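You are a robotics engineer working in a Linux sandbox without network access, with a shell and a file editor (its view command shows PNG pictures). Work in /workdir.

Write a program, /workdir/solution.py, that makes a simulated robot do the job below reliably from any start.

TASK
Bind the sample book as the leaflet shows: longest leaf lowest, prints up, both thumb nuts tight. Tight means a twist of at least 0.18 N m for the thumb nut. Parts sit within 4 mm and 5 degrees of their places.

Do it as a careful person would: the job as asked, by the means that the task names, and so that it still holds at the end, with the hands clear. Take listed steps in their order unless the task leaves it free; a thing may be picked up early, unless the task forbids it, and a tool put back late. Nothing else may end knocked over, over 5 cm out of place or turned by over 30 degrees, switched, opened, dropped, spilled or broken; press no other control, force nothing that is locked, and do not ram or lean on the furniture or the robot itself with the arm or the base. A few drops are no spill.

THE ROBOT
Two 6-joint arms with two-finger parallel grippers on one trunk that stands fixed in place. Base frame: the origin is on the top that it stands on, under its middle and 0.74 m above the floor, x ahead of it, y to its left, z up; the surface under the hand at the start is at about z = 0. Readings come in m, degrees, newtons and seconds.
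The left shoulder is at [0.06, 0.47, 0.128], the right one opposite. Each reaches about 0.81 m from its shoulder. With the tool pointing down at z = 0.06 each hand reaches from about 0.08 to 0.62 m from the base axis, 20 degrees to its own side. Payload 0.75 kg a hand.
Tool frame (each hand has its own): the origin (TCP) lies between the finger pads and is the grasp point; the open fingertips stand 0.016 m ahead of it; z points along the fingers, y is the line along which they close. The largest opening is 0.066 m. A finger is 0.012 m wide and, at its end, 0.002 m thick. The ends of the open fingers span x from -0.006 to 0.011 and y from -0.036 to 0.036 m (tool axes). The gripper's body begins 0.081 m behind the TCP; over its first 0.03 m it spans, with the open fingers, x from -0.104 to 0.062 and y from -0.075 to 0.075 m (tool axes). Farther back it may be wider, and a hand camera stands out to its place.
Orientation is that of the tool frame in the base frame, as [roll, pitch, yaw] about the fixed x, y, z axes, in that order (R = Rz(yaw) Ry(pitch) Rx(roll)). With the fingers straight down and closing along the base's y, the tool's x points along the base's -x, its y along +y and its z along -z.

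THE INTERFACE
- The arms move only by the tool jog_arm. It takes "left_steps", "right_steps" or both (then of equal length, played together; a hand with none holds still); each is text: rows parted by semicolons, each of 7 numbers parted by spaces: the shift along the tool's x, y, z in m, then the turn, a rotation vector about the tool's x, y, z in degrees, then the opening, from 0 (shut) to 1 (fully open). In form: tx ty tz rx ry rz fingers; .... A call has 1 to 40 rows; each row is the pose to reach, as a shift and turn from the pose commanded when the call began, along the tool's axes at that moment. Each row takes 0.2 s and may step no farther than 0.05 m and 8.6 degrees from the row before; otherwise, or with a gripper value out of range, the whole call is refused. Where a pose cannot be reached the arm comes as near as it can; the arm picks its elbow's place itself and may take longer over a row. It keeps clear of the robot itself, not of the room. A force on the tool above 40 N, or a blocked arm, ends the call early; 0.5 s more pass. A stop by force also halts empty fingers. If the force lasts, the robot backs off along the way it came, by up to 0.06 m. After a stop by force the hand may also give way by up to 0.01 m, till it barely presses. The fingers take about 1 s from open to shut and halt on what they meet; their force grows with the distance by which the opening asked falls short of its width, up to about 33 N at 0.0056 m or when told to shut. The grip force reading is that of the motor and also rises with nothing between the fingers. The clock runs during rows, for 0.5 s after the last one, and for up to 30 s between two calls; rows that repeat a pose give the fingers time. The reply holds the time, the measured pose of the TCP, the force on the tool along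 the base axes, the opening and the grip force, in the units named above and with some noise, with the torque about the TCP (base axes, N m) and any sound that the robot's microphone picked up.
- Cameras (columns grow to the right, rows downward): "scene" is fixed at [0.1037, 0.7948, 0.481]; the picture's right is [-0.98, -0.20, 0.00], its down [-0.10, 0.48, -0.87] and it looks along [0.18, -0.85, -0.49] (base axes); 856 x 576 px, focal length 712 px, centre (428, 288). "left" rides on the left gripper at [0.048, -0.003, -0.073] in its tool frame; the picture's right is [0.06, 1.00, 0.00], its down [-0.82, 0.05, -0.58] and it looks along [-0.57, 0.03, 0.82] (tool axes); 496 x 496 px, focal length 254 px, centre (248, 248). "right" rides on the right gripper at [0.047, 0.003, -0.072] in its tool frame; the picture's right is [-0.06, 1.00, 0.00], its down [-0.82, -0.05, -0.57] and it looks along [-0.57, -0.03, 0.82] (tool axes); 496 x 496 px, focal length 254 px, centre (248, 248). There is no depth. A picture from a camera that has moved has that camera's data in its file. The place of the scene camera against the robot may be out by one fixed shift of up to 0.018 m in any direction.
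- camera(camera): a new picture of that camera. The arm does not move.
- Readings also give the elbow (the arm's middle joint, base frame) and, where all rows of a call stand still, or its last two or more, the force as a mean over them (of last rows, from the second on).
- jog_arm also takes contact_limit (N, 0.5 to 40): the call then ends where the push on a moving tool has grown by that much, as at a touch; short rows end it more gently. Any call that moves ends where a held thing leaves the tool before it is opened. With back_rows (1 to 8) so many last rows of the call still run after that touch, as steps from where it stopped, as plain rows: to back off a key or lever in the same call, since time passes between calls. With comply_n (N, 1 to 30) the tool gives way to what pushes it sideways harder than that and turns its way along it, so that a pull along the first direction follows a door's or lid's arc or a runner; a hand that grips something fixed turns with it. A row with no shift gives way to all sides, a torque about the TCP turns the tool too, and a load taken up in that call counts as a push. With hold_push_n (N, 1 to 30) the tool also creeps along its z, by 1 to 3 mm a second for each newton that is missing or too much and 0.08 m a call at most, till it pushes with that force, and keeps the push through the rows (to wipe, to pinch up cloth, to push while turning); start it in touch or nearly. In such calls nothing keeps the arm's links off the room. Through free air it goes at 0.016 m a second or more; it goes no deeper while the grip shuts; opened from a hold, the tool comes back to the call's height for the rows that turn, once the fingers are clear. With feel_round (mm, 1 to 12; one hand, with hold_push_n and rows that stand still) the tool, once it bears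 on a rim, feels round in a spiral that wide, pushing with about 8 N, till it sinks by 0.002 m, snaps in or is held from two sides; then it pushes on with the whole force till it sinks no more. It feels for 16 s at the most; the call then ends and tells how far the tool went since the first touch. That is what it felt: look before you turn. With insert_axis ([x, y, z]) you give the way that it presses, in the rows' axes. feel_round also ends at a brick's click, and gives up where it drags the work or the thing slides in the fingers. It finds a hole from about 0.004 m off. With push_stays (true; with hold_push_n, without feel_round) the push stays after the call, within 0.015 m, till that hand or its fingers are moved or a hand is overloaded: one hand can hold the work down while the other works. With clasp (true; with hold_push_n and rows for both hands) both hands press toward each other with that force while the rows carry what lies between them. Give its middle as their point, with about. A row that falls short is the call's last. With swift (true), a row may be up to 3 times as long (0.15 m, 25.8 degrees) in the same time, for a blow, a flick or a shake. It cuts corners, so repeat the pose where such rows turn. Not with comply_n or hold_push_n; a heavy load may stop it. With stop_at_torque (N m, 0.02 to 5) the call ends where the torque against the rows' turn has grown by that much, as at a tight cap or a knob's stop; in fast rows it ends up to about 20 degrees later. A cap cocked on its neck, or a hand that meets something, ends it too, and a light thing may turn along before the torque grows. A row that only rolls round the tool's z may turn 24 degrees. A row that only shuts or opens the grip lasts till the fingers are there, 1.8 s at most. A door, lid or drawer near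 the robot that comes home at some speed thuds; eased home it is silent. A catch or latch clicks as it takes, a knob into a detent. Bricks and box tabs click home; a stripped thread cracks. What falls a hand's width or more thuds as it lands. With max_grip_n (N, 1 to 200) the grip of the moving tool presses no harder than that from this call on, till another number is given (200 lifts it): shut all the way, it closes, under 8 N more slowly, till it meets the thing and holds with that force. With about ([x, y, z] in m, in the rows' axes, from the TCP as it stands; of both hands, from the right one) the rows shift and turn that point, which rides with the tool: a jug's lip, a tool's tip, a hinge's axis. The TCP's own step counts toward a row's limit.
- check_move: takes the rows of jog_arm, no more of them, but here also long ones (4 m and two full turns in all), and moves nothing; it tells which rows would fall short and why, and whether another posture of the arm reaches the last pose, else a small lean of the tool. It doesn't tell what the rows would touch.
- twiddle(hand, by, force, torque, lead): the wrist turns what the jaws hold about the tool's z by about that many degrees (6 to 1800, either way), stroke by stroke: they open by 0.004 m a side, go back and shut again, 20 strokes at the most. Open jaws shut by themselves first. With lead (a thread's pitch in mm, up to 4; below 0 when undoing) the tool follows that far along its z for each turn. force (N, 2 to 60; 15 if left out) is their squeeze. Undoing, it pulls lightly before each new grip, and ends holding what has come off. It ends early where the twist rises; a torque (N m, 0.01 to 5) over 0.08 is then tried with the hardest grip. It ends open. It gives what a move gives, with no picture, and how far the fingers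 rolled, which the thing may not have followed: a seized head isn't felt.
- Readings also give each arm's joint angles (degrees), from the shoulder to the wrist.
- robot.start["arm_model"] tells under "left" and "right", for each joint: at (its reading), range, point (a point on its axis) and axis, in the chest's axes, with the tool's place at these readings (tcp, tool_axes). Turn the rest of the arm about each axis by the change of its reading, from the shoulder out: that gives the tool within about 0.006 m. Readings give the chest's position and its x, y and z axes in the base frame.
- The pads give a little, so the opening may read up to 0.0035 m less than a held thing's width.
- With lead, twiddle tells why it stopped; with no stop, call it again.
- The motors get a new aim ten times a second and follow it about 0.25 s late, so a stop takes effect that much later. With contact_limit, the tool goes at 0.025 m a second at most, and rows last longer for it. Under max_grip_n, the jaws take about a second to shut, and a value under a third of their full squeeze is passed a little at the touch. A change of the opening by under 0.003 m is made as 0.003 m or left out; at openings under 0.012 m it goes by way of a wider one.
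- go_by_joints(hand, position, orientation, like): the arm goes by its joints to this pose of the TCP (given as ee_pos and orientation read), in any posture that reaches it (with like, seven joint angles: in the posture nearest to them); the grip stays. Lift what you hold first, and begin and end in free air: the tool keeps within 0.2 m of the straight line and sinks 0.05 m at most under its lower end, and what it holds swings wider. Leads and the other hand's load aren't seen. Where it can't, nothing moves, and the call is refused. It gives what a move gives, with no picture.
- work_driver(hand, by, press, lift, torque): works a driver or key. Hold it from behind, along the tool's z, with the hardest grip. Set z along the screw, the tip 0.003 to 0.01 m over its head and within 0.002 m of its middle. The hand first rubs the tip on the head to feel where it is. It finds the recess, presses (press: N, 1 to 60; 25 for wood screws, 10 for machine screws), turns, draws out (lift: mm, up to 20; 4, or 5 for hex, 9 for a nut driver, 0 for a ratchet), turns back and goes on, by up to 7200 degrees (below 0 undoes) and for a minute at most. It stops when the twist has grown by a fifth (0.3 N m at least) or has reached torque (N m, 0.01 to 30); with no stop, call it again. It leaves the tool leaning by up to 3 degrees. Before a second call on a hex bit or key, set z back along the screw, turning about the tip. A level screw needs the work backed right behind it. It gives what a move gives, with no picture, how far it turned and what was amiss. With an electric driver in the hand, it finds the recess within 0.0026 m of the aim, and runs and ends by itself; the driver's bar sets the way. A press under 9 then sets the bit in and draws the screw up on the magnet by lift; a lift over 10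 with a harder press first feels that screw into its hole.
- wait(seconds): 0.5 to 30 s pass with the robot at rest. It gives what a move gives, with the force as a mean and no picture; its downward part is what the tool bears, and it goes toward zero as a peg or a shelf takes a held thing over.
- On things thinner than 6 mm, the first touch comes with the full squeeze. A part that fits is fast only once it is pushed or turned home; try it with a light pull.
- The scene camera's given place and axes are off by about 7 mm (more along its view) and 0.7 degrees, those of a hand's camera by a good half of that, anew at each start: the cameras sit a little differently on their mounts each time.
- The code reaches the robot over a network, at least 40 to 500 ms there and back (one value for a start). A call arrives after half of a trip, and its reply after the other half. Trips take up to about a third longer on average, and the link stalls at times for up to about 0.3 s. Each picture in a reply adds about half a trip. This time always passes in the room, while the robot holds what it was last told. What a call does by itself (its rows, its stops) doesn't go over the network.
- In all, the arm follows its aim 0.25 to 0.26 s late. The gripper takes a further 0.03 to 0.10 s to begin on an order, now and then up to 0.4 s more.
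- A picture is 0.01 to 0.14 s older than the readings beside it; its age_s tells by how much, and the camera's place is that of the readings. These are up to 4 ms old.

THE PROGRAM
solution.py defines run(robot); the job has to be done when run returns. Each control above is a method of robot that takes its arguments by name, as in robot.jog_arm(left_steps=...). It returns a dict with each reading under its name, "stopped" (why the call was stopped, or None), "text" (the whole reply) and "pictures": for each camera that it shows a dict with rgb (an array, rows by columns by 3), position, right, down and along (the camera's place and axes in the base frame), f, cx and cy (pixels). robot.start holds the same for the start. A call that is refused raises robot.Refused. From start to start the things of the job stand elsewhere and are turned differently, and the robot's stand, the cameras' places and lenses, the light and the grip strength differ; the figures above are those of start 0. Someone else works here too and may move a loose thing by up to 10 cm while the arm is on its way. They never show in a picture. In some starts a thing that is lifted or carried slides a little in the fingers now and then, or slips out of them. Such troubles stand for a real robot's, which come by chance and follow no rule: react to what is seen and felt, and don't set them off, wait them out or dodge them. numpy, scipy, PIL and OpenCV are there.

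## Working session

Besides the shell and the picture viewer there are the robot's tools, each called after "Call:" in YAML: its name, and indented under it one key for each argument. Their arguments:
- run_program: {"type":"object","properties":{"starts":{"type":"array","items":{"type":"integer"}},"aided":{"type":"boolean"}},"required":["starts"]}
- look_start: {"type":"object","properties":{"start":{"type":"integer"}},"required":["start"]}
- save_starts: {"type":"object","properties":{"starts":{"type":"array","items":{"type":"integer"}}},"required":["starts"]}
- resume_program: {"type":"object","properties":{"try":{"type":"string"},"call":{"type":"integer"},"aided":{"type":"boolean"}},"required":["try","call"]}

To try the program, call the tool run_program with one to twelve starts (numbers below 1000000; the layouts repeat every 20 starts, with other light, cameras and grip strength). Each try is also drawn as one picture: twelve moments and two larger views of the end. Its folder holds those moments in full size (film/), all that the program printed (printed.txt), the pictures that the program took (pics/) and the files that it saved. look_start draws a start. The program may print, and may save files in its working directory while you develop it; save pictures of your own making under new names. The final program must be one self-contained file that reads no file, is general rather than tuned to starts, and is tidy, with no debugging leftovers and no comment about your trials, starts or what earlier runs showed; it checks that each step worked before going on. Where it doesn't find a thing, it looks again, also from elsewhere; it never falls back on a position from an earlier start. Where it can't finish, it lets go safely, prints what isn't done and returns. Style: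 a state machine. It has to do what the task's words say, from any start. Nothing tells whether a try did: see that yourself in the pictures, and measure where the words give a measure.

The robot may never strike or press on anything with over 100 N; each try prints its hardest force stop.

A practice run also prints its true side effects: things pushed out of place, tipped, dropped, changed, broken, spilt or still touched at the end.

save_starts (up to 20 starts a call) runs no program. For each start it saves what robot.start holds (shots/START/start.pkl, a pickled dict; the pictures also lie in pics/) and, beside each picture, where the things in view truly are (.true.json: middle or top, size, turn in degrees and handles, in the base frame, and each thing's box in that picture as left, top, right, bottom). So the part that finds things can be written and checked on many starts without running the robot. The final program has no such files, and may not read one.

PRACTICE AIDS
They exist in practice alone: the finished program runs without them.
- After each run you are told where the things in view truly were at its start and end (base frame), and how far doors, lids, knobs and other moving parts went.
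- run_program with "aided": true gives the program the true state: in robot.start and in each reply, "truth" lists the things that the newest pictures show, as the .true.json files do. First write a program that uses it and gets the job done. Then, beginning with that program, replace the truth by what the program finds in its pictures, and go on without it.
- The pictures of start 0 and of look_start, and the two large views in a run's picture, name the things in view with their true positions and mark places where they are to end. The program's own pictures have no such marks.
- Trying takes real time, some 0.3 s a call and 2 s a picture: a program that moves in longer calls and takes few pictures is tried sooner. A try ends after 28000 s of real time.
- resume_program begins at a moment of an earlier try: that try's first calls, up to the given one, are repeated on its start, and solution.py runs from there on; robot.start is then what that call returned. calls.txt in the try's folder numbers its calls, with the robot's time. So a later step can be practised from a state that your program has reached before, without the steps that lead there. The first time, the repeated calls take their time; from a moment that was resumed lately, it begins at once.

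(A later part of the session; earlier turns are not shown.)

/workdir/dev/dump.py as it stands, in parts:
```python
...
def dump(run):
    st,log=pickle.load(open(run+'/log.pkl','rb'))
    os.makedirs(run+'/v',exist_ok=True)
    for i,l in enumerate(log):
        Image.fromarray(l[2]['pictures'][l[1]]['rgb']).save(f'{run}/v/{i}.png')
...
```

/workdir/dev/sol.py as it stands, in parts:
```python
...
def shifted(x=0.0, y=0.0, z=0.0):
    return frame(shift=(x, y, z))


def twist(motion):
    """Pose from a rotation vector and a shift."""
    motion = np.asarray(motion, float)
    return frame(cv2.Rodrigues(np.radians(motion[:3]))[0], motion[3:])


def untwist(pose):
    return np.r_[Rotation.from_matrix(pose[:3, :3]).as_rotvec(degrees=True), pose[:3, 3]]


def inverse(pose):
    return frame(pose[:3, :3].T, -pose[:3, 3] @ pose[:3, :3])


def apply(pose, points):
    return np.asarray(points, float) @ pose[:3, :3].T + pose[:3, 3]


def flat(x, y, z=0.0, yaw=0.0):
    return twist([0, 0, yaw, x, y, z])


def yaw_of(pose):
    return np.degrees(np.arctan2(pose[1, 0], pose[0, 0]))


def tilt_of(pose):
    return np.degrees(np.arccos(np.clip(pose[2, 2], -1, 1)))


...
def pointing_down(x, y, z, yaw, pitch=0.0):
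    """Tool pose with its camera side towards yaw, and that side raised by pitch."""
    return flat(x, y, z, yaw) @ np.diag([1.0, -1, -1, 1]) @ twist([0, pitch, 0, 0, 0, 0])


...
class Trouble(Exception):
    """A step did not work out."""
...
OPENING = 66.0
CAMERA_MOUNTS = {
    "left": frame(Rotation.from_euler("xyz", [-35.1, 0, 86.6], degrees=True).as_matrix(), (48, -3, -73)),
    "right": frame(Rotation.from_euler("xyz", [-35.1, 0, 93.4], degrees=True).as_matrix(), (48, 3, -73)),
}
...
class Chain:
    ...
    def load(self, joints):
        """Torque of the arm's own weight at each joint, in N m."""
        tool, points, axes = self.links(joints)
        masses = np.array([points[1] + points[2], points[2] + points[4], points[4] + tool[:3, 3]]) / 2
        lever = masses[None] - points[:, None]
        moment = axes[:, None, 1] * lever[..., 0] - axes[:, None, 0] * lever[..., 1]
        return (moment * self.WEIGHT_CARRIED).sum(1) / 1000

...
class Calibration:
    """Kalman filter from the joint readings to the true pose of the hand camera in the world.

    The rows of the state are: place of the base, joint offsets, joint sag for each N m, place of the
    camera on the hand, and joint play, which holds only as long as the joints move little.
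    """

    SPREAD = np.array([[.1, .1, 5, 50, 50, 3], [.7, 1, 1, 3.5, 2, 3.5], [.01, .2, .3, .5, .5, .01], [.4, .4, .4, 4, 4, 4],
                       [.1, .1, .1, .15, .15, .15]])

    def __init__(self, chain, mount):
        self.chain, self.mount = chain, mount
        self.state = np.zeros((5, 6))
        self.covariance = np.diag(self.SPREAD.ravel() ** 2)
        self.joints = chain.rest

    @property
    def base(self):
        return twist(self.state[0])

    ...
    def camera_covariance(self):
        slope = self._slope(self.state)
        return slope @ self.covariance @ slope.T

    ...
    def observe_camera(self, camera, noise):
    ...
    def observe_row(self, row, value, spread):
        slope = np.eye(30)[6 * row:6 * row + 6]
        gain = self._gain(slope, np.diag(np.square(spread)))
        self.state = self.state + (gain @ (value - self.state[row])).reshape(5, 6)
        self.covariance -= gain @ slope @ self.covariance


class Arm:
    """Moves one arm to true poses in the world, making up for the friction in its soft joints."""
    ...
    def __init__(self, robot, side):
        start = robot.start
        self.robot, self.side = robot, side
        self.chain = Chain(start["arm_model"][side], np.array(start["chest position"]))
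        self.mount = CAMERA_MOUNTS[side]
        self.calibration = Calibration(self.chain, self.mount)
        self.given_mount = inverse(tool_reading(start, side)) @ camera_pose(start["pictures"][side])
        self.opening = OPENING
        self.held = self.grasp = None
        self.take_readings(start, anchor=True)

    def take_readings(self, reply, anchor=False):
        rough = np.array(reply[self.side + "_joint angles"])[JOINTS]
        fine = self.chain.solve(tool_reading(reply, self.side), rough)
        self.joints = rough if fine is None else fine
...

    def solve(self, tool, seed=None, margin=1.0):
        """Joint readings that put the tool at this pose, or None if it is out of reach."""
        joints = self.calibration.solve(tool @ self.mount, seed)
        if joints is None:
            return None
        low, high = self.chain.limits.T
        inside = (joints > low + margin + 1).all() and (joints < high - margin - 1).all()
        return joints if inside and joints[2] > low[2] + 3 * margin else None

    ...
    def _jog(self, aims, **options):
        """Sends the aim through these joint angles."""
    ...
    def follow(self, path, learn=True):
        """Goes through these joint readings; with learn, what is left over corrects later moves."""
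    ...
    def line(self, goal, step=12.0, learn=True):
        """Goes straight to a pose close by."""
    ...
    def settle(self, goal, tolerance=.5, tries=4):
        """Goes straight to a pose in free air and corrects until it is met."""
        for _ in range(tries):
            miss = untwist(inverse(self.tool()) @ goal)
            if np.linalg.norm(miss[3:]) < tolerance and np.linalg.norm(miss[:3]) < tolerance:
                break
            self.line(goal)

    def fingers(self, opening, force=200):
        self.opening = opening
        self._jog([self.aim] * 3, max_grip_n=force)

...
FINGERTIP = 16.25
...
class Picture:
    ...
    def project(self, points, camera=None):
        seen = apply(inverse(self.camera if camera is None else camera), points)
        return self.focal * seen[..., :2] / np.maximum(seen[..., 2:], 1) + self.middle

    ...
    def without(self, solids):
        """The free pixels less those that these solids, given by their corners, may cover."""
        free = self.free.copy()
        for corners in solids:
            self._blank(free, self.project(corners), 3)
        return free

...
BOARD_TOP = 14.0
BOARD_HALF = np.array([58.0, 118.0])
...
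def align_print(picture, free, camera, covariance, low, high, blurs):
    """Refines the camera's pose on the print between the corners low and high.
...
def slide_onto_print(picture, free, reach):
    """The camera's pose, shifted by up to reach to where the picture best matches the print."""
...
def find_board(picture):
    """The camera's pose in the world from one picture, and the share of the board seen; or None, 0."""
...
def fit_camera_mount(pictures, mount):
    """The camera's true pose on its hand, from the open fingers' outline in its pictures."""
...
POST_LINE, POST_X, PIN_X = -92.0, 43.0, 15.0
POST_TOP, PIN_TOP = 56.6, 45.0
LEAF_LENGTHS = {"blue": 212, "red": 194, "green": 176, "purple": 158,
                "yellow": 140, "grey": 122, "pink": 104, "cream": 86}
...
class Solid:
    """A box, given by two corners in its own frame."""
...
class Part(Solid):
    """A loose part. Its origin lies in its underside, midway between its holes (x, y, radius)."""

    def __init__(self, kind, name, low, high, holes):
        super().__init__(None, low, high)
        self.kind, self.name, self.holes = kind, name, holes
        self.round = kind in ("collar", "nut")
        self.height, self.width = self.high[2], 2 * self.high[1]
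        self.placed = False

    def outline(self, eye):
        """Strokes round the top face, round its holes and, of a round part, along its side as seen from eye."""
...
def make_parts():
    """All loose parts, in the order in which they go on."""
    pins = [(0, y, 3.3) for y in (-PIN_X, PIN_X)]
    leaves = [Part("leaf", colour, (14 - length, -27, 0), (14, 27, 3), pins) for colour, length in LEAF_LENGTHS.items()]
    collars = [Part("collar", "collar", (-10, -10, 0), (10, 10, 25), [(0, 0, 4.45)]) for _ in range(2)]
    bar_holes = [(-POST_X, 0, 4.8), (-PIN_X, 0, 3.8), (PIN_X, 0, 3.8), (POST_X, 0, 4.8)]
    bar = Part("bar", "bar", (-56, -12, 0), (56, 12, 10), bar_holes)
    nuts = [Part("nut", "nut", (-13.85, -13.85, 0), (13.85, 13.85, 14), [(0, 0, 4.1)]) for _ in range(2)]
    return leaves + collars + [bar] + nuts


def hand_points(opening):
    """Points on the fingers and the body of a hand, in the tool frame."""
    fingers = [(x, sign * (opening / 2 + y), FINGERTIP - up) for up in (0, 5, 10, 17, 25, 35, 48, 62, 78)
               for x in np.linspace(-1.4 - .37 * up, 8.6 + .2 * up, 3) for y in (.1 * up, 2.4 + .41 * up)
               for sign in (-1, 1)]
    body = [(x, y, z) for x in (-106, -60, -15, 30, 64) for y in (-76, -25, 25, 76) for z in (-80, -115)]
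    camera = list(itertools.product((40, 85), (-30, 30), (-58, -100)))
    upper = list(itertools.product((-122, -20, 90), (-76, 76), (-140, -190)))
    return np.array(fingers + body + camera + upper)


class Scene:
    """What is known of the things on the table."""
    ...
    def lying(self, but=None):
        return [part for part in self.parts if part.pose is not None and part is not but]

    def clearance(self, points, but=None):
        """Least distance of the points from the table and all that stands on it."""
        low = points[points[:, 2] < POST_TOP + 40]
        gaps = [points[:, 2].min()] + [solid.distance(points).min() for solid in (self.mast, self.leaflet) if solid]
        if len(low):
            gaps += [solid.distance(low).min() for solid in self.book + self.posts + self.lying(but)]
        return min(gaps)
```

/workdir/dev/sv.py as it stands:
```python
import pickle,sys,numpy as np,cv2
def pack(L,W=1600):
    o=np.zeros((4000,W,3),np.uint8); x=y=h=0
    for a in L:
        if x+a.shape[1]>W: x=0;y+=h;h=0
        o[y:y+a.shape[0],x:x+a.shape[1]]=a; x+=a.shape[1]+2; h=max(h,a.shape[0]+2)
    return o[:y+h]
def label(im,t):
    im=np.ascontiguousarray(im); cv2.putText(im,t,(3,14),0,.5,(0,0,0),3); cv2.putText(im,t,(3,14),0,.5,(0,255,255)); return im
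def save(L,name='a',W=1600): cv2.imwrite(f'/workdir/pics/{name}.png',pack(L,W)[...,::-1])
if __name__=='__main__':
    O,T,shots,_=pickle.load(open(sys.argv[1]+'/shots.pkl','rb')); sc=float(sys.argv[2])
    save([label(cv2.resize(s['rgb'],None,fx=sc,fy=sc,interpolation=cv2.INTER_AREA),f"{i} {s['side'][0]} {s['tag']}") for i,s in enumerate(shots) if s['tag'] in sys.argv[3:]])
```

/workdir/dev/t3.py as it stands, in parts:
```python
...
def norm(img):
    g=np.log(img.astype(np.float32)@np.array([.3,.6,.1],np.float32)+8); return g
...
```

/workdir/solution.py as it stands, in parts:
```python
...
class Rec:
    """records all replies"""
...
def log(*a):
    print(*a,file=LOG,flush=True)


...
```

View /workdir/pics/a.png

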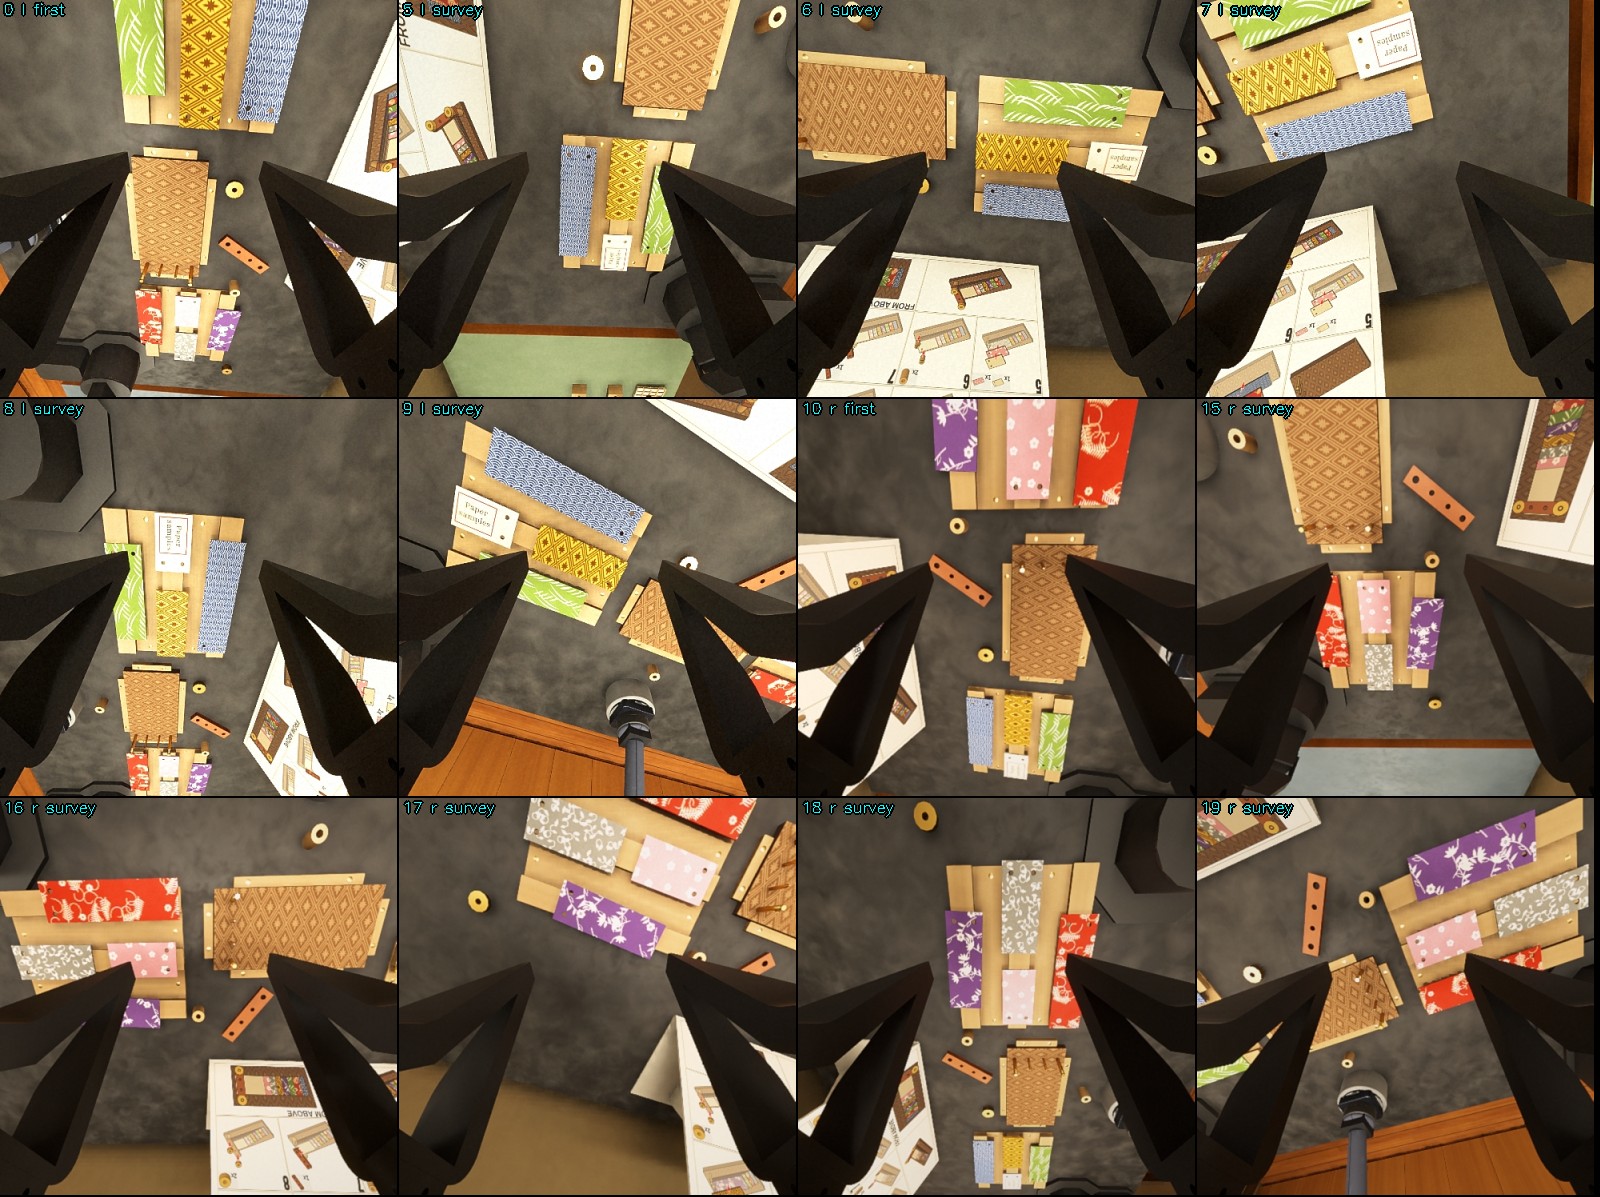

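```bash
cd /workdir; cat > dev/mk.py <<'E'
import sys,glob,re
parts=sorted(glob.glob('/workdir/src/[a-z]_*.py'))
code=''.join(open(p).read() for p in parts)
open('/workdir/dev/sol.py','w').write(code+'\ndef log(*a): pass\n')
if len(sys.argv)>1:
    if 'final' in sys.argv: code=''.join(l for l in code.splitlines(True) if not l.rstrip().endswith('#D'))
    extra=''.join('\n\n'+open('/workdir/dev/'+a+'.py').read() for a in sys.argv[1:] if a!='final')
    open('/workdir/solution.py','w').write(code.rstrip('\n')+'\n'+extra)
E
cat > src/f_plan.py <<'E'
# ---------------------------------------------------------------- planning

HOVER = 45.0
CRUISE = 72.0
FINGERTIP_CORNERS = np.array([(-1.4, 0, FINGERTIP), (8.6, 0, FINGERTIP)])


def grasp_on(part, along, tip, yaw, pitch):
    """The tool's pose in a part's frame, with the pads at along and their lowest corner at the height tip."""
    tool = pointing_down(0, 0, 0, yaw, pitch)
    pad = apply(tool, (2.5 if pitch else 0, 0, FINGERTIP - (part.height - tip) / 2))
    return shifted(along - pad[0], 0, tip - apply(tool, FINGERTIP_CORNERS)[:, 2].min()) @ tool


def grasps(part):
    """Ways to hold a part, the best first."""
    if part.kind == "leaf":
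        ways = [(-45, -3, yaw, pitch) for pitch in (15, 22, 8, 30, 0, -10) for yaw in (0, 180)]
    elif part.kind == "bar":
        ways = [(0, 2, yaw, pitch) for pitch in (0, 10, 20, -10, 30, -20, 40) for yaw in (0, 180)]
    else:
        ways = [(0, part.height - (11.5 if part.kind == "nut" else 16), 0, pitch) for pitch in (0, 10, 20, 30, 40)]
    return [grasp_on(part, *way) for way in ways]


class Planner:
    """Chooses grasps and ways through the air."""

    def __init__(self, scene, arms):
        self.scene, self.arms = scene, arms

    def room(self, arm, tool, opening=None):
        """Clearance of the hand at a pose, with what it holds."""
        points = hand_points(arm.width if opening is None else opening)
        if arm.held:
            points = np.r_[points, apply(inverse(arm.grasp), arm.held.hull())]
        return self.scene.clearance(apply(tool, points), arm.held)

    def route(self, arm, goal):
        """Joint readings along a clear way from where the arm is to the goal."""
        end = arm.solve(goal, margin=0)
        if end is None:
            raise Trouble(f"a pose is out of the {arm.side} arm's reach")
        wanted = min(14, self.room(arm, arm.tool()) - 1.5, self.room(arm, goal) - 1.5)
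        for via, lift in itertools.product((None, arm.home), (0, 3, 6, 10, 16, 24)):
            raised = np.array([0, -lift, 0, 0, 0, 0])
            corners = [arm.joints, arm.joints + raised, *([] if via is None else [via]), end + raised, end]
            path = [a + (b - a) * share for a, b in zip(corners, corners[1:])
                    for share in np.linspace(0, 1, 1 + int(np.ceil(np.abs((b - a) / [2, 2, 2, 5, 5, 6]).max())))[1:]]
            if all(self.room(arm, arm.tool(joints)) > wanted for joints in path):
                return path
        raise Trouble(f"the {arm.side} arm has no clear way")

    def stance(self, arm, part, pose, grasp, opening, rise):
        """The part's pose, spun if it is round, at which the arm best holds it so; None if it can't."""
        options = []
        for spin in range(0, 360, 15) if part.round else [0]:
            tool = pose @ flat(0, 0, 0, spin) @ grasp
            room = min(self.scene.clearance(apply(shifted(z=z) @ tool, hand_points(opening)), part, floor=False)
                       for z in (0, 10, rise))
            low = arm.solve(tool, margin=2) if room > 2.5 else None
            if low is not None and arm.solve(shifted(z=rise) @ tool, low, margin=2) is not None:
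                options.append((min(room, 12) - abs(low[5]) / 40, spin))
        return pose @ flat(0, 0, 0, max(options)[1]) if options else None

    def move(self, part, start, goal):
        """Arm, grasp and the part's poses at both ends for one move, or None."""
        arms = sorted(self.arms, key=lambda arm: sum(arm.distance(pose) for pose in (start, goal)))
        upright = part.kind == "nut" and goal is part.seat
        for grasp, arm in itertools.product(grasps(part)[:1 if upright else None], arms):
            if max(arm.distance(start), arm.distance(goal)) < 800:
                here = self.stance(arm, part, start, grasp, part.gape, HOVER)
                end = shifted(z=4) @ goal if part.kind == "leaf" else goal
                there = None if here is None else self.stance(arm, part, end, grasp, part.width + 8, CRUISE - end[2, 3])
                if there is not None:
                    return arm, grasp, here, shifted(z=goal[2, 3] - end[2, 3]) @ there
        return None

    def spare_places(self, part):
        """Free places on the table, from which the part could go on."""
        places = [flat(x, y, 0, yaw) for x in (130, -125, 160) for y in (0, -50, 50, -100, 100) for yaw in (0, 90, 45, 135)
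                  if not (part.round and yaw)]
        return [place for place in places
                if self.scene.clearance(apply(place, part.hull()), part, floor=False) > 22]

    def plan(self, part):
        """The next move of a part: to its seat or, where one grasp won't do, to a place on the way."""
        direct = self.move(part, part.pose, part.seat)
        if direct:
            return direct
        for place in self.spare_places(part):
            first = self.move(part, part.pose, place)
            if first and self.move(part, place, part.seat):
                return first
        raise Trouble(f"no hand can bring the {part}")


E
python3 - <<'E'
import re
p='/workdir/src/e_scene.py'; s=open(p).read()
s=s.replace('''    def __init__(self, kind, name, low, high, holes):
        super().__init__(None, low, high)
        self.kind, self.name, self.holes = kind, name, holes
        self.round = kind in ("collar", "nut")
        self.height, self.width = self.high[2], 2 * self.high[1]
        self.placed = False
''','''    def __init__(self, kind, name, low, high, holes, seat):
        super().__init__(None, low, high)
        self.kind, self.name, self.holes, self.seat = kind, name, holes, seat
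        self.round = kind in ("collar", "nut")
        self.height, self.width = self.high[2], 2 * self.high[1]
        self.gape = min(OPENING, self.width + 20)
        self.entry = PIN_TOP if kind == "leaf" else POST_TOP
        self.placed = False

    def __str__(self):
        return f"{self.name} leaf" if self.kind == "leaf" else self.name

    def distance(self, points):
        if not self.round:
            return super().distance(points)
        local = apply(inverse(self.pose), points)
        gap = np.c_[np.hypot(*local[:, :2].T) - self.high[0], np.abs(local[:, 2] - self.height / 2) - self.height / 2]
        return np.linalg.norm(np.maximum(gap, 0), axis=-1) + np.minimum(gap.max(-1), 0)

    def hull(self):
        """Points round the edges of both faces."""
        rim = self.outline((100, 0, 100))[0][::4, 0]
        return np.r_[rim, rim * [1, 1, 0]]
''')
s=s.replace('''    leaves = [Part("leaf", colour, (14 - length, -27, 0), (14, 27, 3), pins) for colour, length in LEAF_LENGTHS.items()]
    collars = [Part("collar", "collar", (-10, -10, 0), (10, 10, 25), [(0, 0, 4.45)]) for _ in range(2)]
''','''    leaves = [Part("leaf", colour, (14 - length, -27, 0), (14, 27, 3), pins, flat(0, POST_LINE, BOARD_TOP + 3 * k, -90))
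              for k, (colour, length) in enumerate(LEAF_LENGTHS.items())]
    collars = [Part("collar", "collar", (-10, -10, 0), (10, 10, 25), [(0, 0, 4.45)], flat(x, POST_LINE, BOARD_TOP))
               for x in (POST_X, -POST_X)]
''')
s=s.replace('''(56, 12, 10), bar_holes)
    nuts = [Part("nut", "nut", (-13.85, -13.85, 0), (13.85, 13.85, 14), [(0, 0, 4.1)]) for _ in range(2)]''','''(56, 12, 10), bar_holes, flat(0, POST_LINE, BOARD_TOP + 25))
    nuts = [Part("nut", "nut", (-13.85, -13.85, 0), (13.85, 13.85, 14), [(0, 0, 4.1)], flat(x, POST_LINE, BOARD_TOP + 35))
            for x in (POST_X, -POST_X)]''')
s=s.replace('''    def clearance(self, points, but=None):
        """Least distance of the points from the table and all that stands on it."""
        low = points[points[:, 2] < POST_TOP + 40]
        gaps = [points[:, 2].min()] + [solid.distance(points).min() for solid in (self.mast, self.leaflet) if solid]
''','''    def clearance(self, points, but=None, floor=True):
        """Least distance of the points from the table and all that stands on it."""
        low = points[points[:, 2] < POST_TOP + 40]
        gaps = [points[:, 2].min() if floor else 40]
        gaps += [solid.distance(points).min() for solid in (self.mast, self.leaflet) if solid]
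''')
s=s.replace('def hand_points(opening):','@functools.lru_cache(64)\ndef hand_points(opening):')
open(p,'w').write(s)
p='/workdir/src/f_plan.py'; s=open(p).read()
s=s.replace('''for spin in range(0, 360, 15) if part.round else [0]:''','''for spin in range(0, 360, {"leaf": 360, "bar": 180}.get(part.kind, 15)):''')
s=s.replace('''ways = [(0, 2, yaw, pitch) for pitch in (0, 10, 20, -10, 30, -20, 40) for yaw in (0, 180)]''','''ways = [(0, 2, 0, pitch) for pitch in (0, 10, 20, -10, 30, -20, 40)]''')
s=s.replace("spun if it is round","spun where its shape allows")
open(p,'w').write(s)
p='/workdir/src/b_arm.py'; s=open(p).read()
s=s.replace('''        self.take_readings(start, anchor=True)

''','''        self.take_readings(start, anchor=True)
        self.sign = 1 if side == "left" else -1
        self.home = self.solve(pointing_down(260, 440 * self.sign, 250, 180))

''',1)
s=s.replace('''    def solve(self, tool, seed=None, margin=1.0):''','''    def distance(self, pose):
        """How far a place is from the shoulder, seen from above."""
        return np.linalg.norm((apply(self.calibration.base, self.chain.points[0]) - pose[:3, 3])[:2])

    def solve(self, tool, seed=None, margin=1.0):''')
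s=s.replace('''    SPREAD = np.array([[.1, .1, 5, 50, 50, 3], [.7, 1, 1, 3.5, 2, 3.5], [.01, .2, .3, .5, .5, .01], [.4, .4, .4, 4, 4, 4],
                       [.1, .1, .1, .15, .15, .15]])''','''    SPREAD = np.array([[.1, .1, 5, 50, 50, 3], [.7, 1, 1, 3.5, 2, 3.5], [.01, .2, .3, .5, .5, .01],
                       [.4, .4, .4, 4, 4, 4], [.1, .1, .1, .15, .15, .15]])''')
s=s.replace("self._jog([self.aim] * 3, max_grip_n=force)","self._jog([self.aim] * 2, max_grip_n=force)")
open(p,'w').write(s)
E
cat > src/h_job.py <<'E'
# ---------------------------------------------------------------- the job


class Job:
    """The state machine. Each state does one step, checks it, and gives the state that follows."""

    def __init__(self, robot):
        self.robot, self.scene = robot, Scene()
        self.arms = [Arm(robot, side) for side in ("left", "right")]
        self.planner = Planner(self.scene, self.arms)
        self.arm = self.part = self.grasp = self.goal = None

    # ------------------------------------------------------------ moving and looking

    def travel(self, arm, goal):
        for other in self.arms:
            if other is not arm and np.abs(other.joints - other.home).max() > 5:
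                other.follow(self.planner.route(other, other.tool(other.home)))
        arm.follow(self.planner.route(arm, goal))

    def take_print(self, arm, picture, free, camera, least):
        """Renews the arm's calibration from the print in a picture, if enough of it shows."""
        covariance = arm.calibration.camera_covariance()
        camera, information, area = align_print(picture, free, camera, 4 * covariance + BOARD_PLAY,
                                                2 - BOARD_HALF, BOARD_HALF - 2, (1.5, .8, .4))
        noise = np.linalg.inv(information + 1e-6 * np.eye(6)) + np.diag(np.square([.03, .03, .03, .1, .1, .1]))
        miss = untwist(camera @ inverse(arm.calibration.camera(arm.joints)))
        odds = np.sqrt(miss @ np.linalg.solve(covariance + noise + BOARD_PLAY, miss))
        at = np.array([0, POST_LINE, 50])  #D
        log("   print", int(area), "m %.1f" % odds, "shift", apply(twist(miss), at) - at, miss[:3])  #D
        if area < least or odds > 8:
            return False
        arm.calibration.observe_camera(camera, noise)
        picture.camera = arm.calibration.camera(arm.joints)
        return True

    def look_at_book(self, arm):
        """A picture over the book, on whose print the arm has just been set right."""
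        picture = arm.picture()
        solids = [solid.corners() for solid in self.scene.posts + self.scene.lying(arm.held)]
        if arm.held:
            solids.append(arm.held.corners(arm.tool() @ inverse(arm.grasp), 2))
        free = picture.without(solids)
        if not self.take_print(arm, picture, free, slide_onto_print(picture, free, 5), 600):
            raise Trouble("the book back's print was not found")
        return picture

    def see(self, picture, part, pose, spreads):
        """The part's pose in a picture, near to a given one; or None."""
        for spread in spreads:
            fit = part.fit(picture, pose, np.array(spread) * [1, 1, .01 if part.round else 1, 1, 1, 1])
            log("   fit", part, "%.2f %.2f %.2f" % (fit.rim, fit.bore, fit.in_view), untwist(inverse(pose) @ fit.pose))  #D
            FITS.append(fit)  #D
            if fit.rim > .55 and fit.bore > .45:
                return fit.pose
        return None

    def see_held(self, arm, picture):
        """Renews how the part sits in the fingers, and gives its pose."""
        pose = self.see(picture, arm.held, arm.tool() @ inverse(arm.grasp), [(1, 2, 1, 1.5, 1, 1.5), (3, 8, 3, 6, 3, 5)])
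        if pose is None:
            raise Trouble(f"the {arm.held} is not in the fingers as it should be")
        arm.grasp = inverse(pose) @ arm.tool()
        return pose

    # ------------------------------------------------------------ states

    def calibrate(self):
        for arm in self.arms:
            arm.follow([arm.home])
        for arm in self.arms:
            side = arm.sign
            arm.follow([arm.solve(pointing_down(255, 150 * side, 230, 90 * side, 10))])
            pictures = [arm.picture()]
            camera, share = find_board(pictures[0])
            if share < .5:
                raise Trouble("the book back was not found")
            yaw = yaw_of(camera @ inverse(pictures[0].camera))
            shift = camera[:3, 3] - apply(flat(0, 0, 0, yaw), pictures[0].camera[:3, 3])
            arm.calibration.state[0] = [0, 0, yaw, *shift[:2], 0]
            self.take_print(arm, pictures[0], pictures[0].free, camera, 4000)
            for x, y, z, yaw, pitch in BOOK_VIEWS:
                joints = arm.solve(pointing_down(x, y * side, z, yaw * side, pitch))
                if joints is not None:
                    arm.follow([joints])
                    pictures.append(arm.picture())
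                    camera, share = find_board(pictures[-1])
                    if share > .3:
                        self.take_print(arm, pictures[-1], pictures[-1].free, camera, 4000)
            arm.mount = fit_camera_mount(pictures, arm.mount)
            log(arm.side, "mount row", arm.calibration.state[3], "fingers say", untwist(arm.mount @ inverse(CAMERA_MOUNTS[arm.side])))  #D
            arm.calibration.observe_row(3, untwist(arm.mount @ inverse(CAMERA_MOUNTS[arm.side])), [.3, .3, .3, .7, .7, .7])
            arm.follow([arm.home])
        self.scene.mast = Solid(self.arms[0].calibration.base, (-50, -50, 0), (50, 50, 900))
        return self.survey

    def survey(self):
        return self.choose

    def choose(self):
        waiting = [part for part in self.scene.parts if not part.placed]
        if not waiting:
            return self.finish
        self.part = waiting[0]
        self.arm, self.grasp, self.part.pose, self.goal = self.planner.plan(self.part)
        log("PLAN", self.part, self.arm.side, "yaw %d tilt %d" % (yaw_of(self.grasp), 180 - tilt_of(self.grasp)), self.part.pose[:3, 3], yaw_of(self.part.pose), self.goal[:3, 3], yaw_of(self.goal))  #D
        return self.reach

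    def reach(self):
        arm, part = self.arm, self.part
        self.travel(arm, shifted(z=HOVER) @ part.pose @ self.grasp)
        arm.fingers(part.gape)
        for height, spread in ((18, (.7, .7, 3, 4, 4, 3)), (0, (.5, .5, 1, 1.5, 1.5, 1.5))):
            pose = self.see(arm.picture(), part, part.pose, [spread])
            if pose is None:
                raise Trouble(f"the {part} is not where it was")
            part.pose = pose
            arm.line(shifted(z=height) @ part.pose @ self.grasp, 6)
            log("   miss", untwist(inverse(part.pose) @ arm.tool() @ inverse(self.grasp)))  #D
        arm.settle(part.pose @ self.grasp, 1, 2)
        return self.grip

    def grip(self):
        arm, part = self.arm, self.part
        arm.fingers(0, 20)
        log("   grip width %.1f" % arm.width, untwist(inverse(part.pose) @ arm.tool() @ inverse(self.grasp)))  #D
        if abs(arm.width + 1.5 - part.width) > 3.5:
            raise Trouble(f"the {part} was not gripped")
        arm.held, arm.grasp = part, self.grasp
        arm.line(shifted(z=HOVER - 10) @ arm.tool())
        self.see_held(arm, arm.picture())
        return self.put_on if self.goal[2, 3] > 5 else self.put_down

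    def put_down(self):
        arm, part = self.arm, self.part
        self.travel(arm, shifted(z=HOVER) @ self.goal @ arm.grasp)
        self.see_held(arm, arm.picture())
        arm.line(self.goal @ arm.grasp, 6)
        arm.line(shifted(z=-2) @ self.goal @ arm.grasp, 6, learn=False)
        part.pose, arm.held = arm.tool() @ inverse(arm.grasp), None
        arm.fingers(part.width + 10)
        arm.line(shifted(z=HOVER) @ arm.tool())
        return self.choose

    def put_on(self):
        arm, part = self.arm, self.part

        def at(height):
            return shifted(z=height - self.goal[2, 3]) @ self.goal @ arm.grasp

        def look():
            miss = untwist(inverse(self.goal) @ self.see_held(arm, self.look_at_book(arm)))
            log("  at", miss, "z %.1f" % (miss[5] + self.goal[2, 3]), "w %.1f" % arm.width)  #D
            return miss

        self.travel(arm, at(CRUISE))
        for _ in range(4):
            look()
            arm.line(at(part.entry + 7), 6)
            look()
            arm.settle(at(part.entry + 3), .6)
            look()
            arm.line(at(part.entry - 6), 2, learn=False)
            if look()[5] + self.goal[2, 3] < part.entry - 3 or part.kind == "nut":
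                break
            arm.line(at(part.entry + 10), 6)
        else:
            raise Trouble(f"the {part} does not go on")
        if part.kind == "nut":
            return self.tighten
        tips = apply(arm.grasp, FINGERTIP_CORNERS)[:, 2].min()
        arm.line(at(self.goal[2, 3] + 1 + max(0, -tips)), 4, learn=False)
        look()
        part.pose, arm.held = self.goal, None
        arm.fingers(min(OPENING, part.width + 8))
        arm.line(shifted(z=CRUISE - 10 - self.goal[2, 3]) @ self.goal @ arm.grasp)
        self.see(self.look_at_book(arm), part, self.goal, [(1, 1, 2, 1.5, 1.5, 2)])
        part.placed = True
        return self.choose

    def tighten(self):
        return None

    def finish(self):
        return None


BOARD_PLAY = np.diag(np.square([.01, .01, .2, .5, .5, .01]))
BOOK_VIEWS = [(0, 30, 140, 90, 15), (20, 30, 130, 180, 10), (-10, 40, 110, -90, 10), (0, 70, 190, -120, 20)]
FITS = []  #D


def run(robot):
    state = Job(robot).calibrate
    while state:
        state = state()
E
cat > dev/a1.py <<'E'
def truth_parts(job,T,O):
    free=list(job.scene.parts)
    for t in T:
        for p in free:
            if p.name in t['name'].split():
                c=np.array(t['centre'])*1e3-O
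                p.pose=flat(c[0],c[1],t['foot_top_z'][0]*1e3,t['yaw']+(90 if p.kind=='bar' else 0))@shifted(-(p.low[0]+p.high[0])/2); free.remove(p); break
        if 'leaflet' in t['name']:
            c=np.array(t['centre'])*1e3-O
            job.scene.leaflet=Solid(flat(c[0],c[1],0,t['yaw']+90)@shifted(-t['size'][1]*500)@twist([0,33,0,0,0,0]),(0,-210,0),(150,210,320))
    return free
class Aided(Job):
    def survey(self):
        r=self.robot; T={}
        def add():
            for t in r.truth or []: T[(t['name'],tuple(t['centre']))]=t
        r.camera(camera='scene'); add()
        for a in self.arms:
            if len(T)>=15: break
            for (x,y,yaw,pitch) in [(300,130,-90,10),(230,170,180,15),(280,380,90,10)]:
                self.travel(a,a.calibration.base@pointing_down(x,a.sign*y,250,a.sign*yaw,pitch)); a.picture(); add()
        T=list(T.values()); O=np.array([t for t in T if t['name']=='sample book back'][0]['centre'])*1e3; O[2]=0; self.O=O
        log('missing',[str(p) for p in truth_parts(self,T,O)],O)
        return self.choose
def dump_fits():
    out=[]
    for fit in FITS:
        p=fit.picture; out.append(dict(rgb=p.rgb.astype(np.uint8),camera=p.camera,pose=fit.pose,uv=p.project(apply(fit.pose,fit.outline.mean(1))),seen=fit.seen,hit=fit.hit))
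    pickle.dump(out,open('fits.pkl','wb'))
def run(robot):
    r=Rec(robot); job=Aided(r); state=job.calibrate
    try:
        while state:
            log('==',state.__name__,'call',r.n,'t %.0f'%r.last['time_s'],'fit',len(FITS))
            state=state()
    except Exception: log(traceback.format_exc()); print('exception')
    dump_fits()
E
cat > dev/w1.py <<'E'
# offline planning test
from ut import *
exec(open('a1.py').read().split('class Aided')[0])
import json
class R: pass
for st in range(20):
    r=R(); r.start=pickle.load(open(f'../shots/{st}/start.pkl','rb')); T={}
    for f in glob.glob(f'../shots/{st}/pics/*.true.json'):
        for t in json.load(open(f))['things']: T[(t['name'],tuple(t['centre']))]=t
    T=list(T.values()); O=np.array([t for t in T if t['name']=='sample book back'][0]['centre'])*1e3; O[2]=0
    job=Job(r); truth_parts(job,T,O)
    for a in job.arms: a.calibration.state[0,3:]=-O
    job.scene.mast=Solid(job.arms[0].calibration.base, (-50, -50, 0), (50, 50, 900)); t0=time.time(); msg=''
    for p in job.scene.parts:
        if p.pose is None: msg+=' ?'; p.pose=p.seat; continue
        msg+=' '+p.name[:2]+':'
        for k in range(3):
            try: arm,g,here,there=job.planner.plan(p)
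            except Trouble as e: msg+='FAIL'+str(p.pose[:2,3]+O[:2]); p.pose=p.seat; break
            msg+='%s%s%d'%(arm.side[0],"'" if abs(yaw_of(g))>90 else '',round(180-tilt_of(g))); p.pose=there
            if there[2,3]>5: break
    print(st,O[:2],msg,'%.0fs'%(time.time()-t0))
E
cd dev; export OMP_NUM_THREADS=1 OPENBLAS_NUM_THREADS=1; python3 mk.py shim a1; time python3 w1.py
```

```text
0 [255. -20.]  bl:FAIL[385.62 177.5 ] re:r15 gr:l15 pu:r15 ye:l15 gr:r15 pi:r15 cr:l15 co:r0 co:r0 ba:r40 nu:r0 ? 2s
1 [255. -20.]  bl:FAIL[380. 163.] re:r15 gr:l15 pu:r15 ye:l15 gr:r15 pi:r15 cr:l15 co:r0 co:r0 ba:r0 nu:l10r0 nu:r0 2s
2 [255. -70.]  bl:FAIL[380.42 129.22] re:r15 gr:l15 pu:r15 ye:l15 gr:r15 pi:r15 cr:l15 co:r0 co:r0 ba:r0 nu:l30r0 nu:r40r0 2s
3 [305. -70.]  bl:FAIL[430. 113.] re:r15 gr:l15 pu:r15 ye:l15 gr:r15 pi:r15 cr:l15 co:r0 co:r0 ba:r0 nu:l20r0 nu:r0 3s
4 [255. -20.]  bl:FAIL[380. 163.] re:r15 gr:l15 pu:r15 ye:l15 gr:r15 pi:r15 cr:l15 co:r0 ? ba:r20 nu:l10r0 nu:r0 3sTraceback (most recent call last):
  File "/workdir/dev/w1.py", line 10, in <module>
    T=list(T.values()); O=np.array([t for t in T if t['name']=='sample book back'][0]['centre'])*1e3; O[2]=0
                                   ~~~~~~~~~~~~~~~~~~~~~~~~~~~~~~~~~~~~~~~~~~~~~~~^^^
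IndexError: list index out of range

real	0m12.245s
user	0m11.712s
sys	0m0.136s
```

```bash
cd /workdir; sed -i 's/end = shifted(z=4) @ goal/end = shifted(z=6) @ goal/' src/f_plan.py; cd dev; cat tab2.py | head -30; sed -i "s/    T=list(T.values()); O=.*/    T=list(T.values()); B=[t for t in T if t['name']=='sample book back']\n    if not B: print(st,'no book'); continue\n    O=np.array(B[0]['centre'])*1e3; O[2]=0/" w1.py; export OMP_NUM_THREADS=1 OPENBLAS_NUM_THREADS=1; python3 mk.py shim a1; time python3 w1.py
```

```text
import json,pickle
for s in range(20):
    T={}
    for c in ['scene','left','right']:
        for t in json.load(open(f'/workdir/shots/{s}/pics/000_{c}.true.json'))['things']:
            T[(t['name'],tuple(t['centre']))]=t
    print(s,' '.join(f"{k[0].split()[-1]}:{t['centre'][0]*1e3:.0f},{t['centre'][1]*1e3:.0f}"+(f",{t['yaw']:.0f}" if 'bar' in k[0] else '') for k,t in sorted(T.items()) if 'leaf' not in k[0].split()))
0 [255. -20.]  bl:l15 re:r15 gr:l15 pu:r15 ye:l15 gr:r15 pi:r15 cr:l15 co:r0 co:r0 ba:r40 nu:r0 ? 1s
1 [255. -20.]  bl:l15 re:r15 gr:l15 pu:r15 ye:l15 gr:r15 pi:r15 cr:l15 co:r0 co:r0 ba:r0 nu:l10r0 nu:r0 2s
2 [255. -70.]  bl:l15 re:r15 gr:l15 pu:r15 ye:l15 gr:r15 pi:r15 cr:l15 co:r0 co:r0 ba:r0 nu:l30r0 nu:r40r0 2s
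3 [305. -70.]  bl:l15 re:r15 gr:l15 pu:r15 ye:l15 gr:r15 pi:r15 cr:l15 co:r0 co:r0 ba:r0 nu:l20r0 nu:r0 2s
4 [255. -20.]  bl:l15 re:r15 gr:l15 pu:r15 ye:l15 gr:r15 pi:r15 cr:l15 co:r0 ? ba:r20 nu:l10r0 nu:r0 2s
5 no book
6 [305. -70.]  bl:l15 re:r15 gr:l15 pu:r15 ye:l15 gr:r15 pi:r15 cr:l15 co:r20 co:r20 ba:r0 nu:r20r0 nu:r0 4s
7 [305.  30.]  bl:l15 re:r15 gr:l15 pu:r15 ye:l15 gr:r15 pi:r15 cr:l15 co:l20 co:r0 ba:l10 nu:l10r0 nu:l0 2s
8 [305.  30.]  bl:l15 re:r15 gr:l15 pu:r15 ye:l15 gr:r15 pi:r15 cr:l15 co:l20 co:r0 ba:r0 nu:r0 nu:l0 1s
9 [205. -20.]  bl:l15 re:r15 gr:l15 pu:r15 ye:l15 gr:r15 pi:r15 cr:l15 co:r0 co:l30r0 ba:r10 nu:l20r0 nu:r0 2s
10 [205.  30.]  bl:l15 re:r15 gr:l15 pu:r15 ye:l15 gr:r15 pi:r15 cr:l15 co:l0 co:l0 ba:r0 nu:l0 nu:r0 1s
11 [255. -70.]  bl:l15 re:r15 gr:l15 pu:r15 ye:l15 gr:r15 pi:r15 cr:l15 co:r10 co:r0 ba:r10 nu:l10r0 nu:r0 2s
12 [305.  80.]  bl:l15 re:r'15 gr:l15 pu:r'15 ye:l15 gr:r'15 pi:r'15 cr:l15 co:l0 co:l0 ba:r10 nu:l0 nu:l0 1s
13 [255.  30.]  bl:l15 re:r15 gr:l15 pu:r15 ye:l15 gr:r15 pi:r15 cr:l15 co:l10 co:r0 ba:r30 nu:l0 nu:r0 1s
14 [255.  80.]  bl:l15 re:r'15 gr:l15 pu:r'15 ye:l15 gr:r'15 pi:r'15 cr:l15 co:r0 co:r0 ba:l0 nu:l0 nu:l0 1s
15 [255. -20.]  bl:l15 re:r15 gr:l15 pu:r15 ye:l15 gr:r15 pi:r15 cr:l15 co:r0 co:r0 ba:r10 nu:r0 nu:r10r0 1s
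16 [305.  30.]  bl:l15 re:r15 gr:l15 pu:r15 ye:l15 gr:r15 pi:r15 cr:l15 co:l20 co:r0 ba:l10 nu:r10r0 ? 3s
17 [305.  30.]  bl:l15 re:r15 gr:l15 pu:r15 ye:l15 gr:r15 pi:r15 cr:l15 co:r0 co:r20 ba:l10 nu:r0 nu:l0 1s
18 [205.  30.]  bl:l15 re:r15 gr:l15 pu:r15 ye:l15 gr:r15 pi:r15 cr:l15 co:r0 co:l0 ba:r0 nu:l0 nu:r30r0 1s
19 [255. -70.]  bl:l15 re:r15 gr:l15 pu:r15 ye:l15 gr:r15 pi:r15 cr:l15 co:r0 co:r0 ba:r0 nu:r0 nu:r20r0 2s
real	0m31.891s
user	0m31.358s
sys	0m0.100s
```

Call:
run_program:
  starts: [1]
  aided: true

```text
start 1: the program ran to its end; ended at 612 s after 346 calls; force stops 0; side effects: book nut is still touched; picture: runs/010_start1/film.png
truly, at the start (base frame, m): blue wave leaf middle [0.38, 0.255, 0.016], turned -90.0 degrees; red fern leaf middle [0.21, -0.285, 0.016], turned -90.0 degrees; green grass leaf middle [0.208, 0.255, 0.016], turned 91.0 degrees; purple vine leaf middle [0.38, -0.275, 0.016], turned -90.0 degrees; yellow lozenge leaf middle [0.295, 0.215, 0.016], turned -90.0 degrees; grey scroll leaf middle [0.302, -0.39, 0.016], turned -88.0 degrees; pink blossom leaf middle [0.296, -0.24, 0.016], turned 95.0 degrees; cream title leaf middle [0.298, 0.347, 0.016], turned -88.0 degrees; binding bar middle [0.427, -0.046, 0.005], turned 0.0 degrees; spacer collar middle [0.344, -0.085, 0.012], turned 132.0 degrees; spacer collar middle [0.058, -0.267, 0.012], turned 123.0 degrees; thumb nut middle [0.349, 0.089, 0.007], turned 49.0 degrees; thumb nut middle [0.139, -0.075, 0.007], turned 51.0 degrees; sample book back middle [0.255, -0.02, 0.028], turned -90.0 degrees; sample book leaflet middle [0.607, 0.071, 0.133], turned -92.0 degrees
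truly, at the end (base frame, m): blue wave leaf middle [0.254, -0.021, 0.015], turned -90.0 degrees; red fern leaf middle [0.256, -0.03, 0.018], turned -90.0 degrees; green grass leaf middle [0.256, -0.039, 0.021], turned -90.0 degrees; purple vine leaf middle [0.256, -0.047, 0.024], turned -90.0 degrees; yellow lozenge leaf middle [0.257, -0.057, 0.027], turned -91.0 degrees; grey scroll leaf middle [0.255, -0.066, 0.03], turned -91.0 degrees; pink blossom leaf middle [0.255, -0.075, 0.033], turned -90.0 degrees; cream title leaf middle [0.256, -0.084, 0.036], turned -91.0 degrees; binding bar middle [0.256, -0.114, 0.044], turned -90.0 degrees; spacer collar middle [0.213, -0.113, 0.026], turned 21.0 degrees; thumb nut middle [0.298, -0.113, 0.063], turned 23.0 degrees; thumb nut middle [0.139, -0.075, 0.007], turned 51.0 degrees; sample book back middle [0.255, -0.021, 0.028], turned -90.0 degrees; sample book leaflet middle [0.607, 0.071, 0.133], turned -92.0 degrees
```

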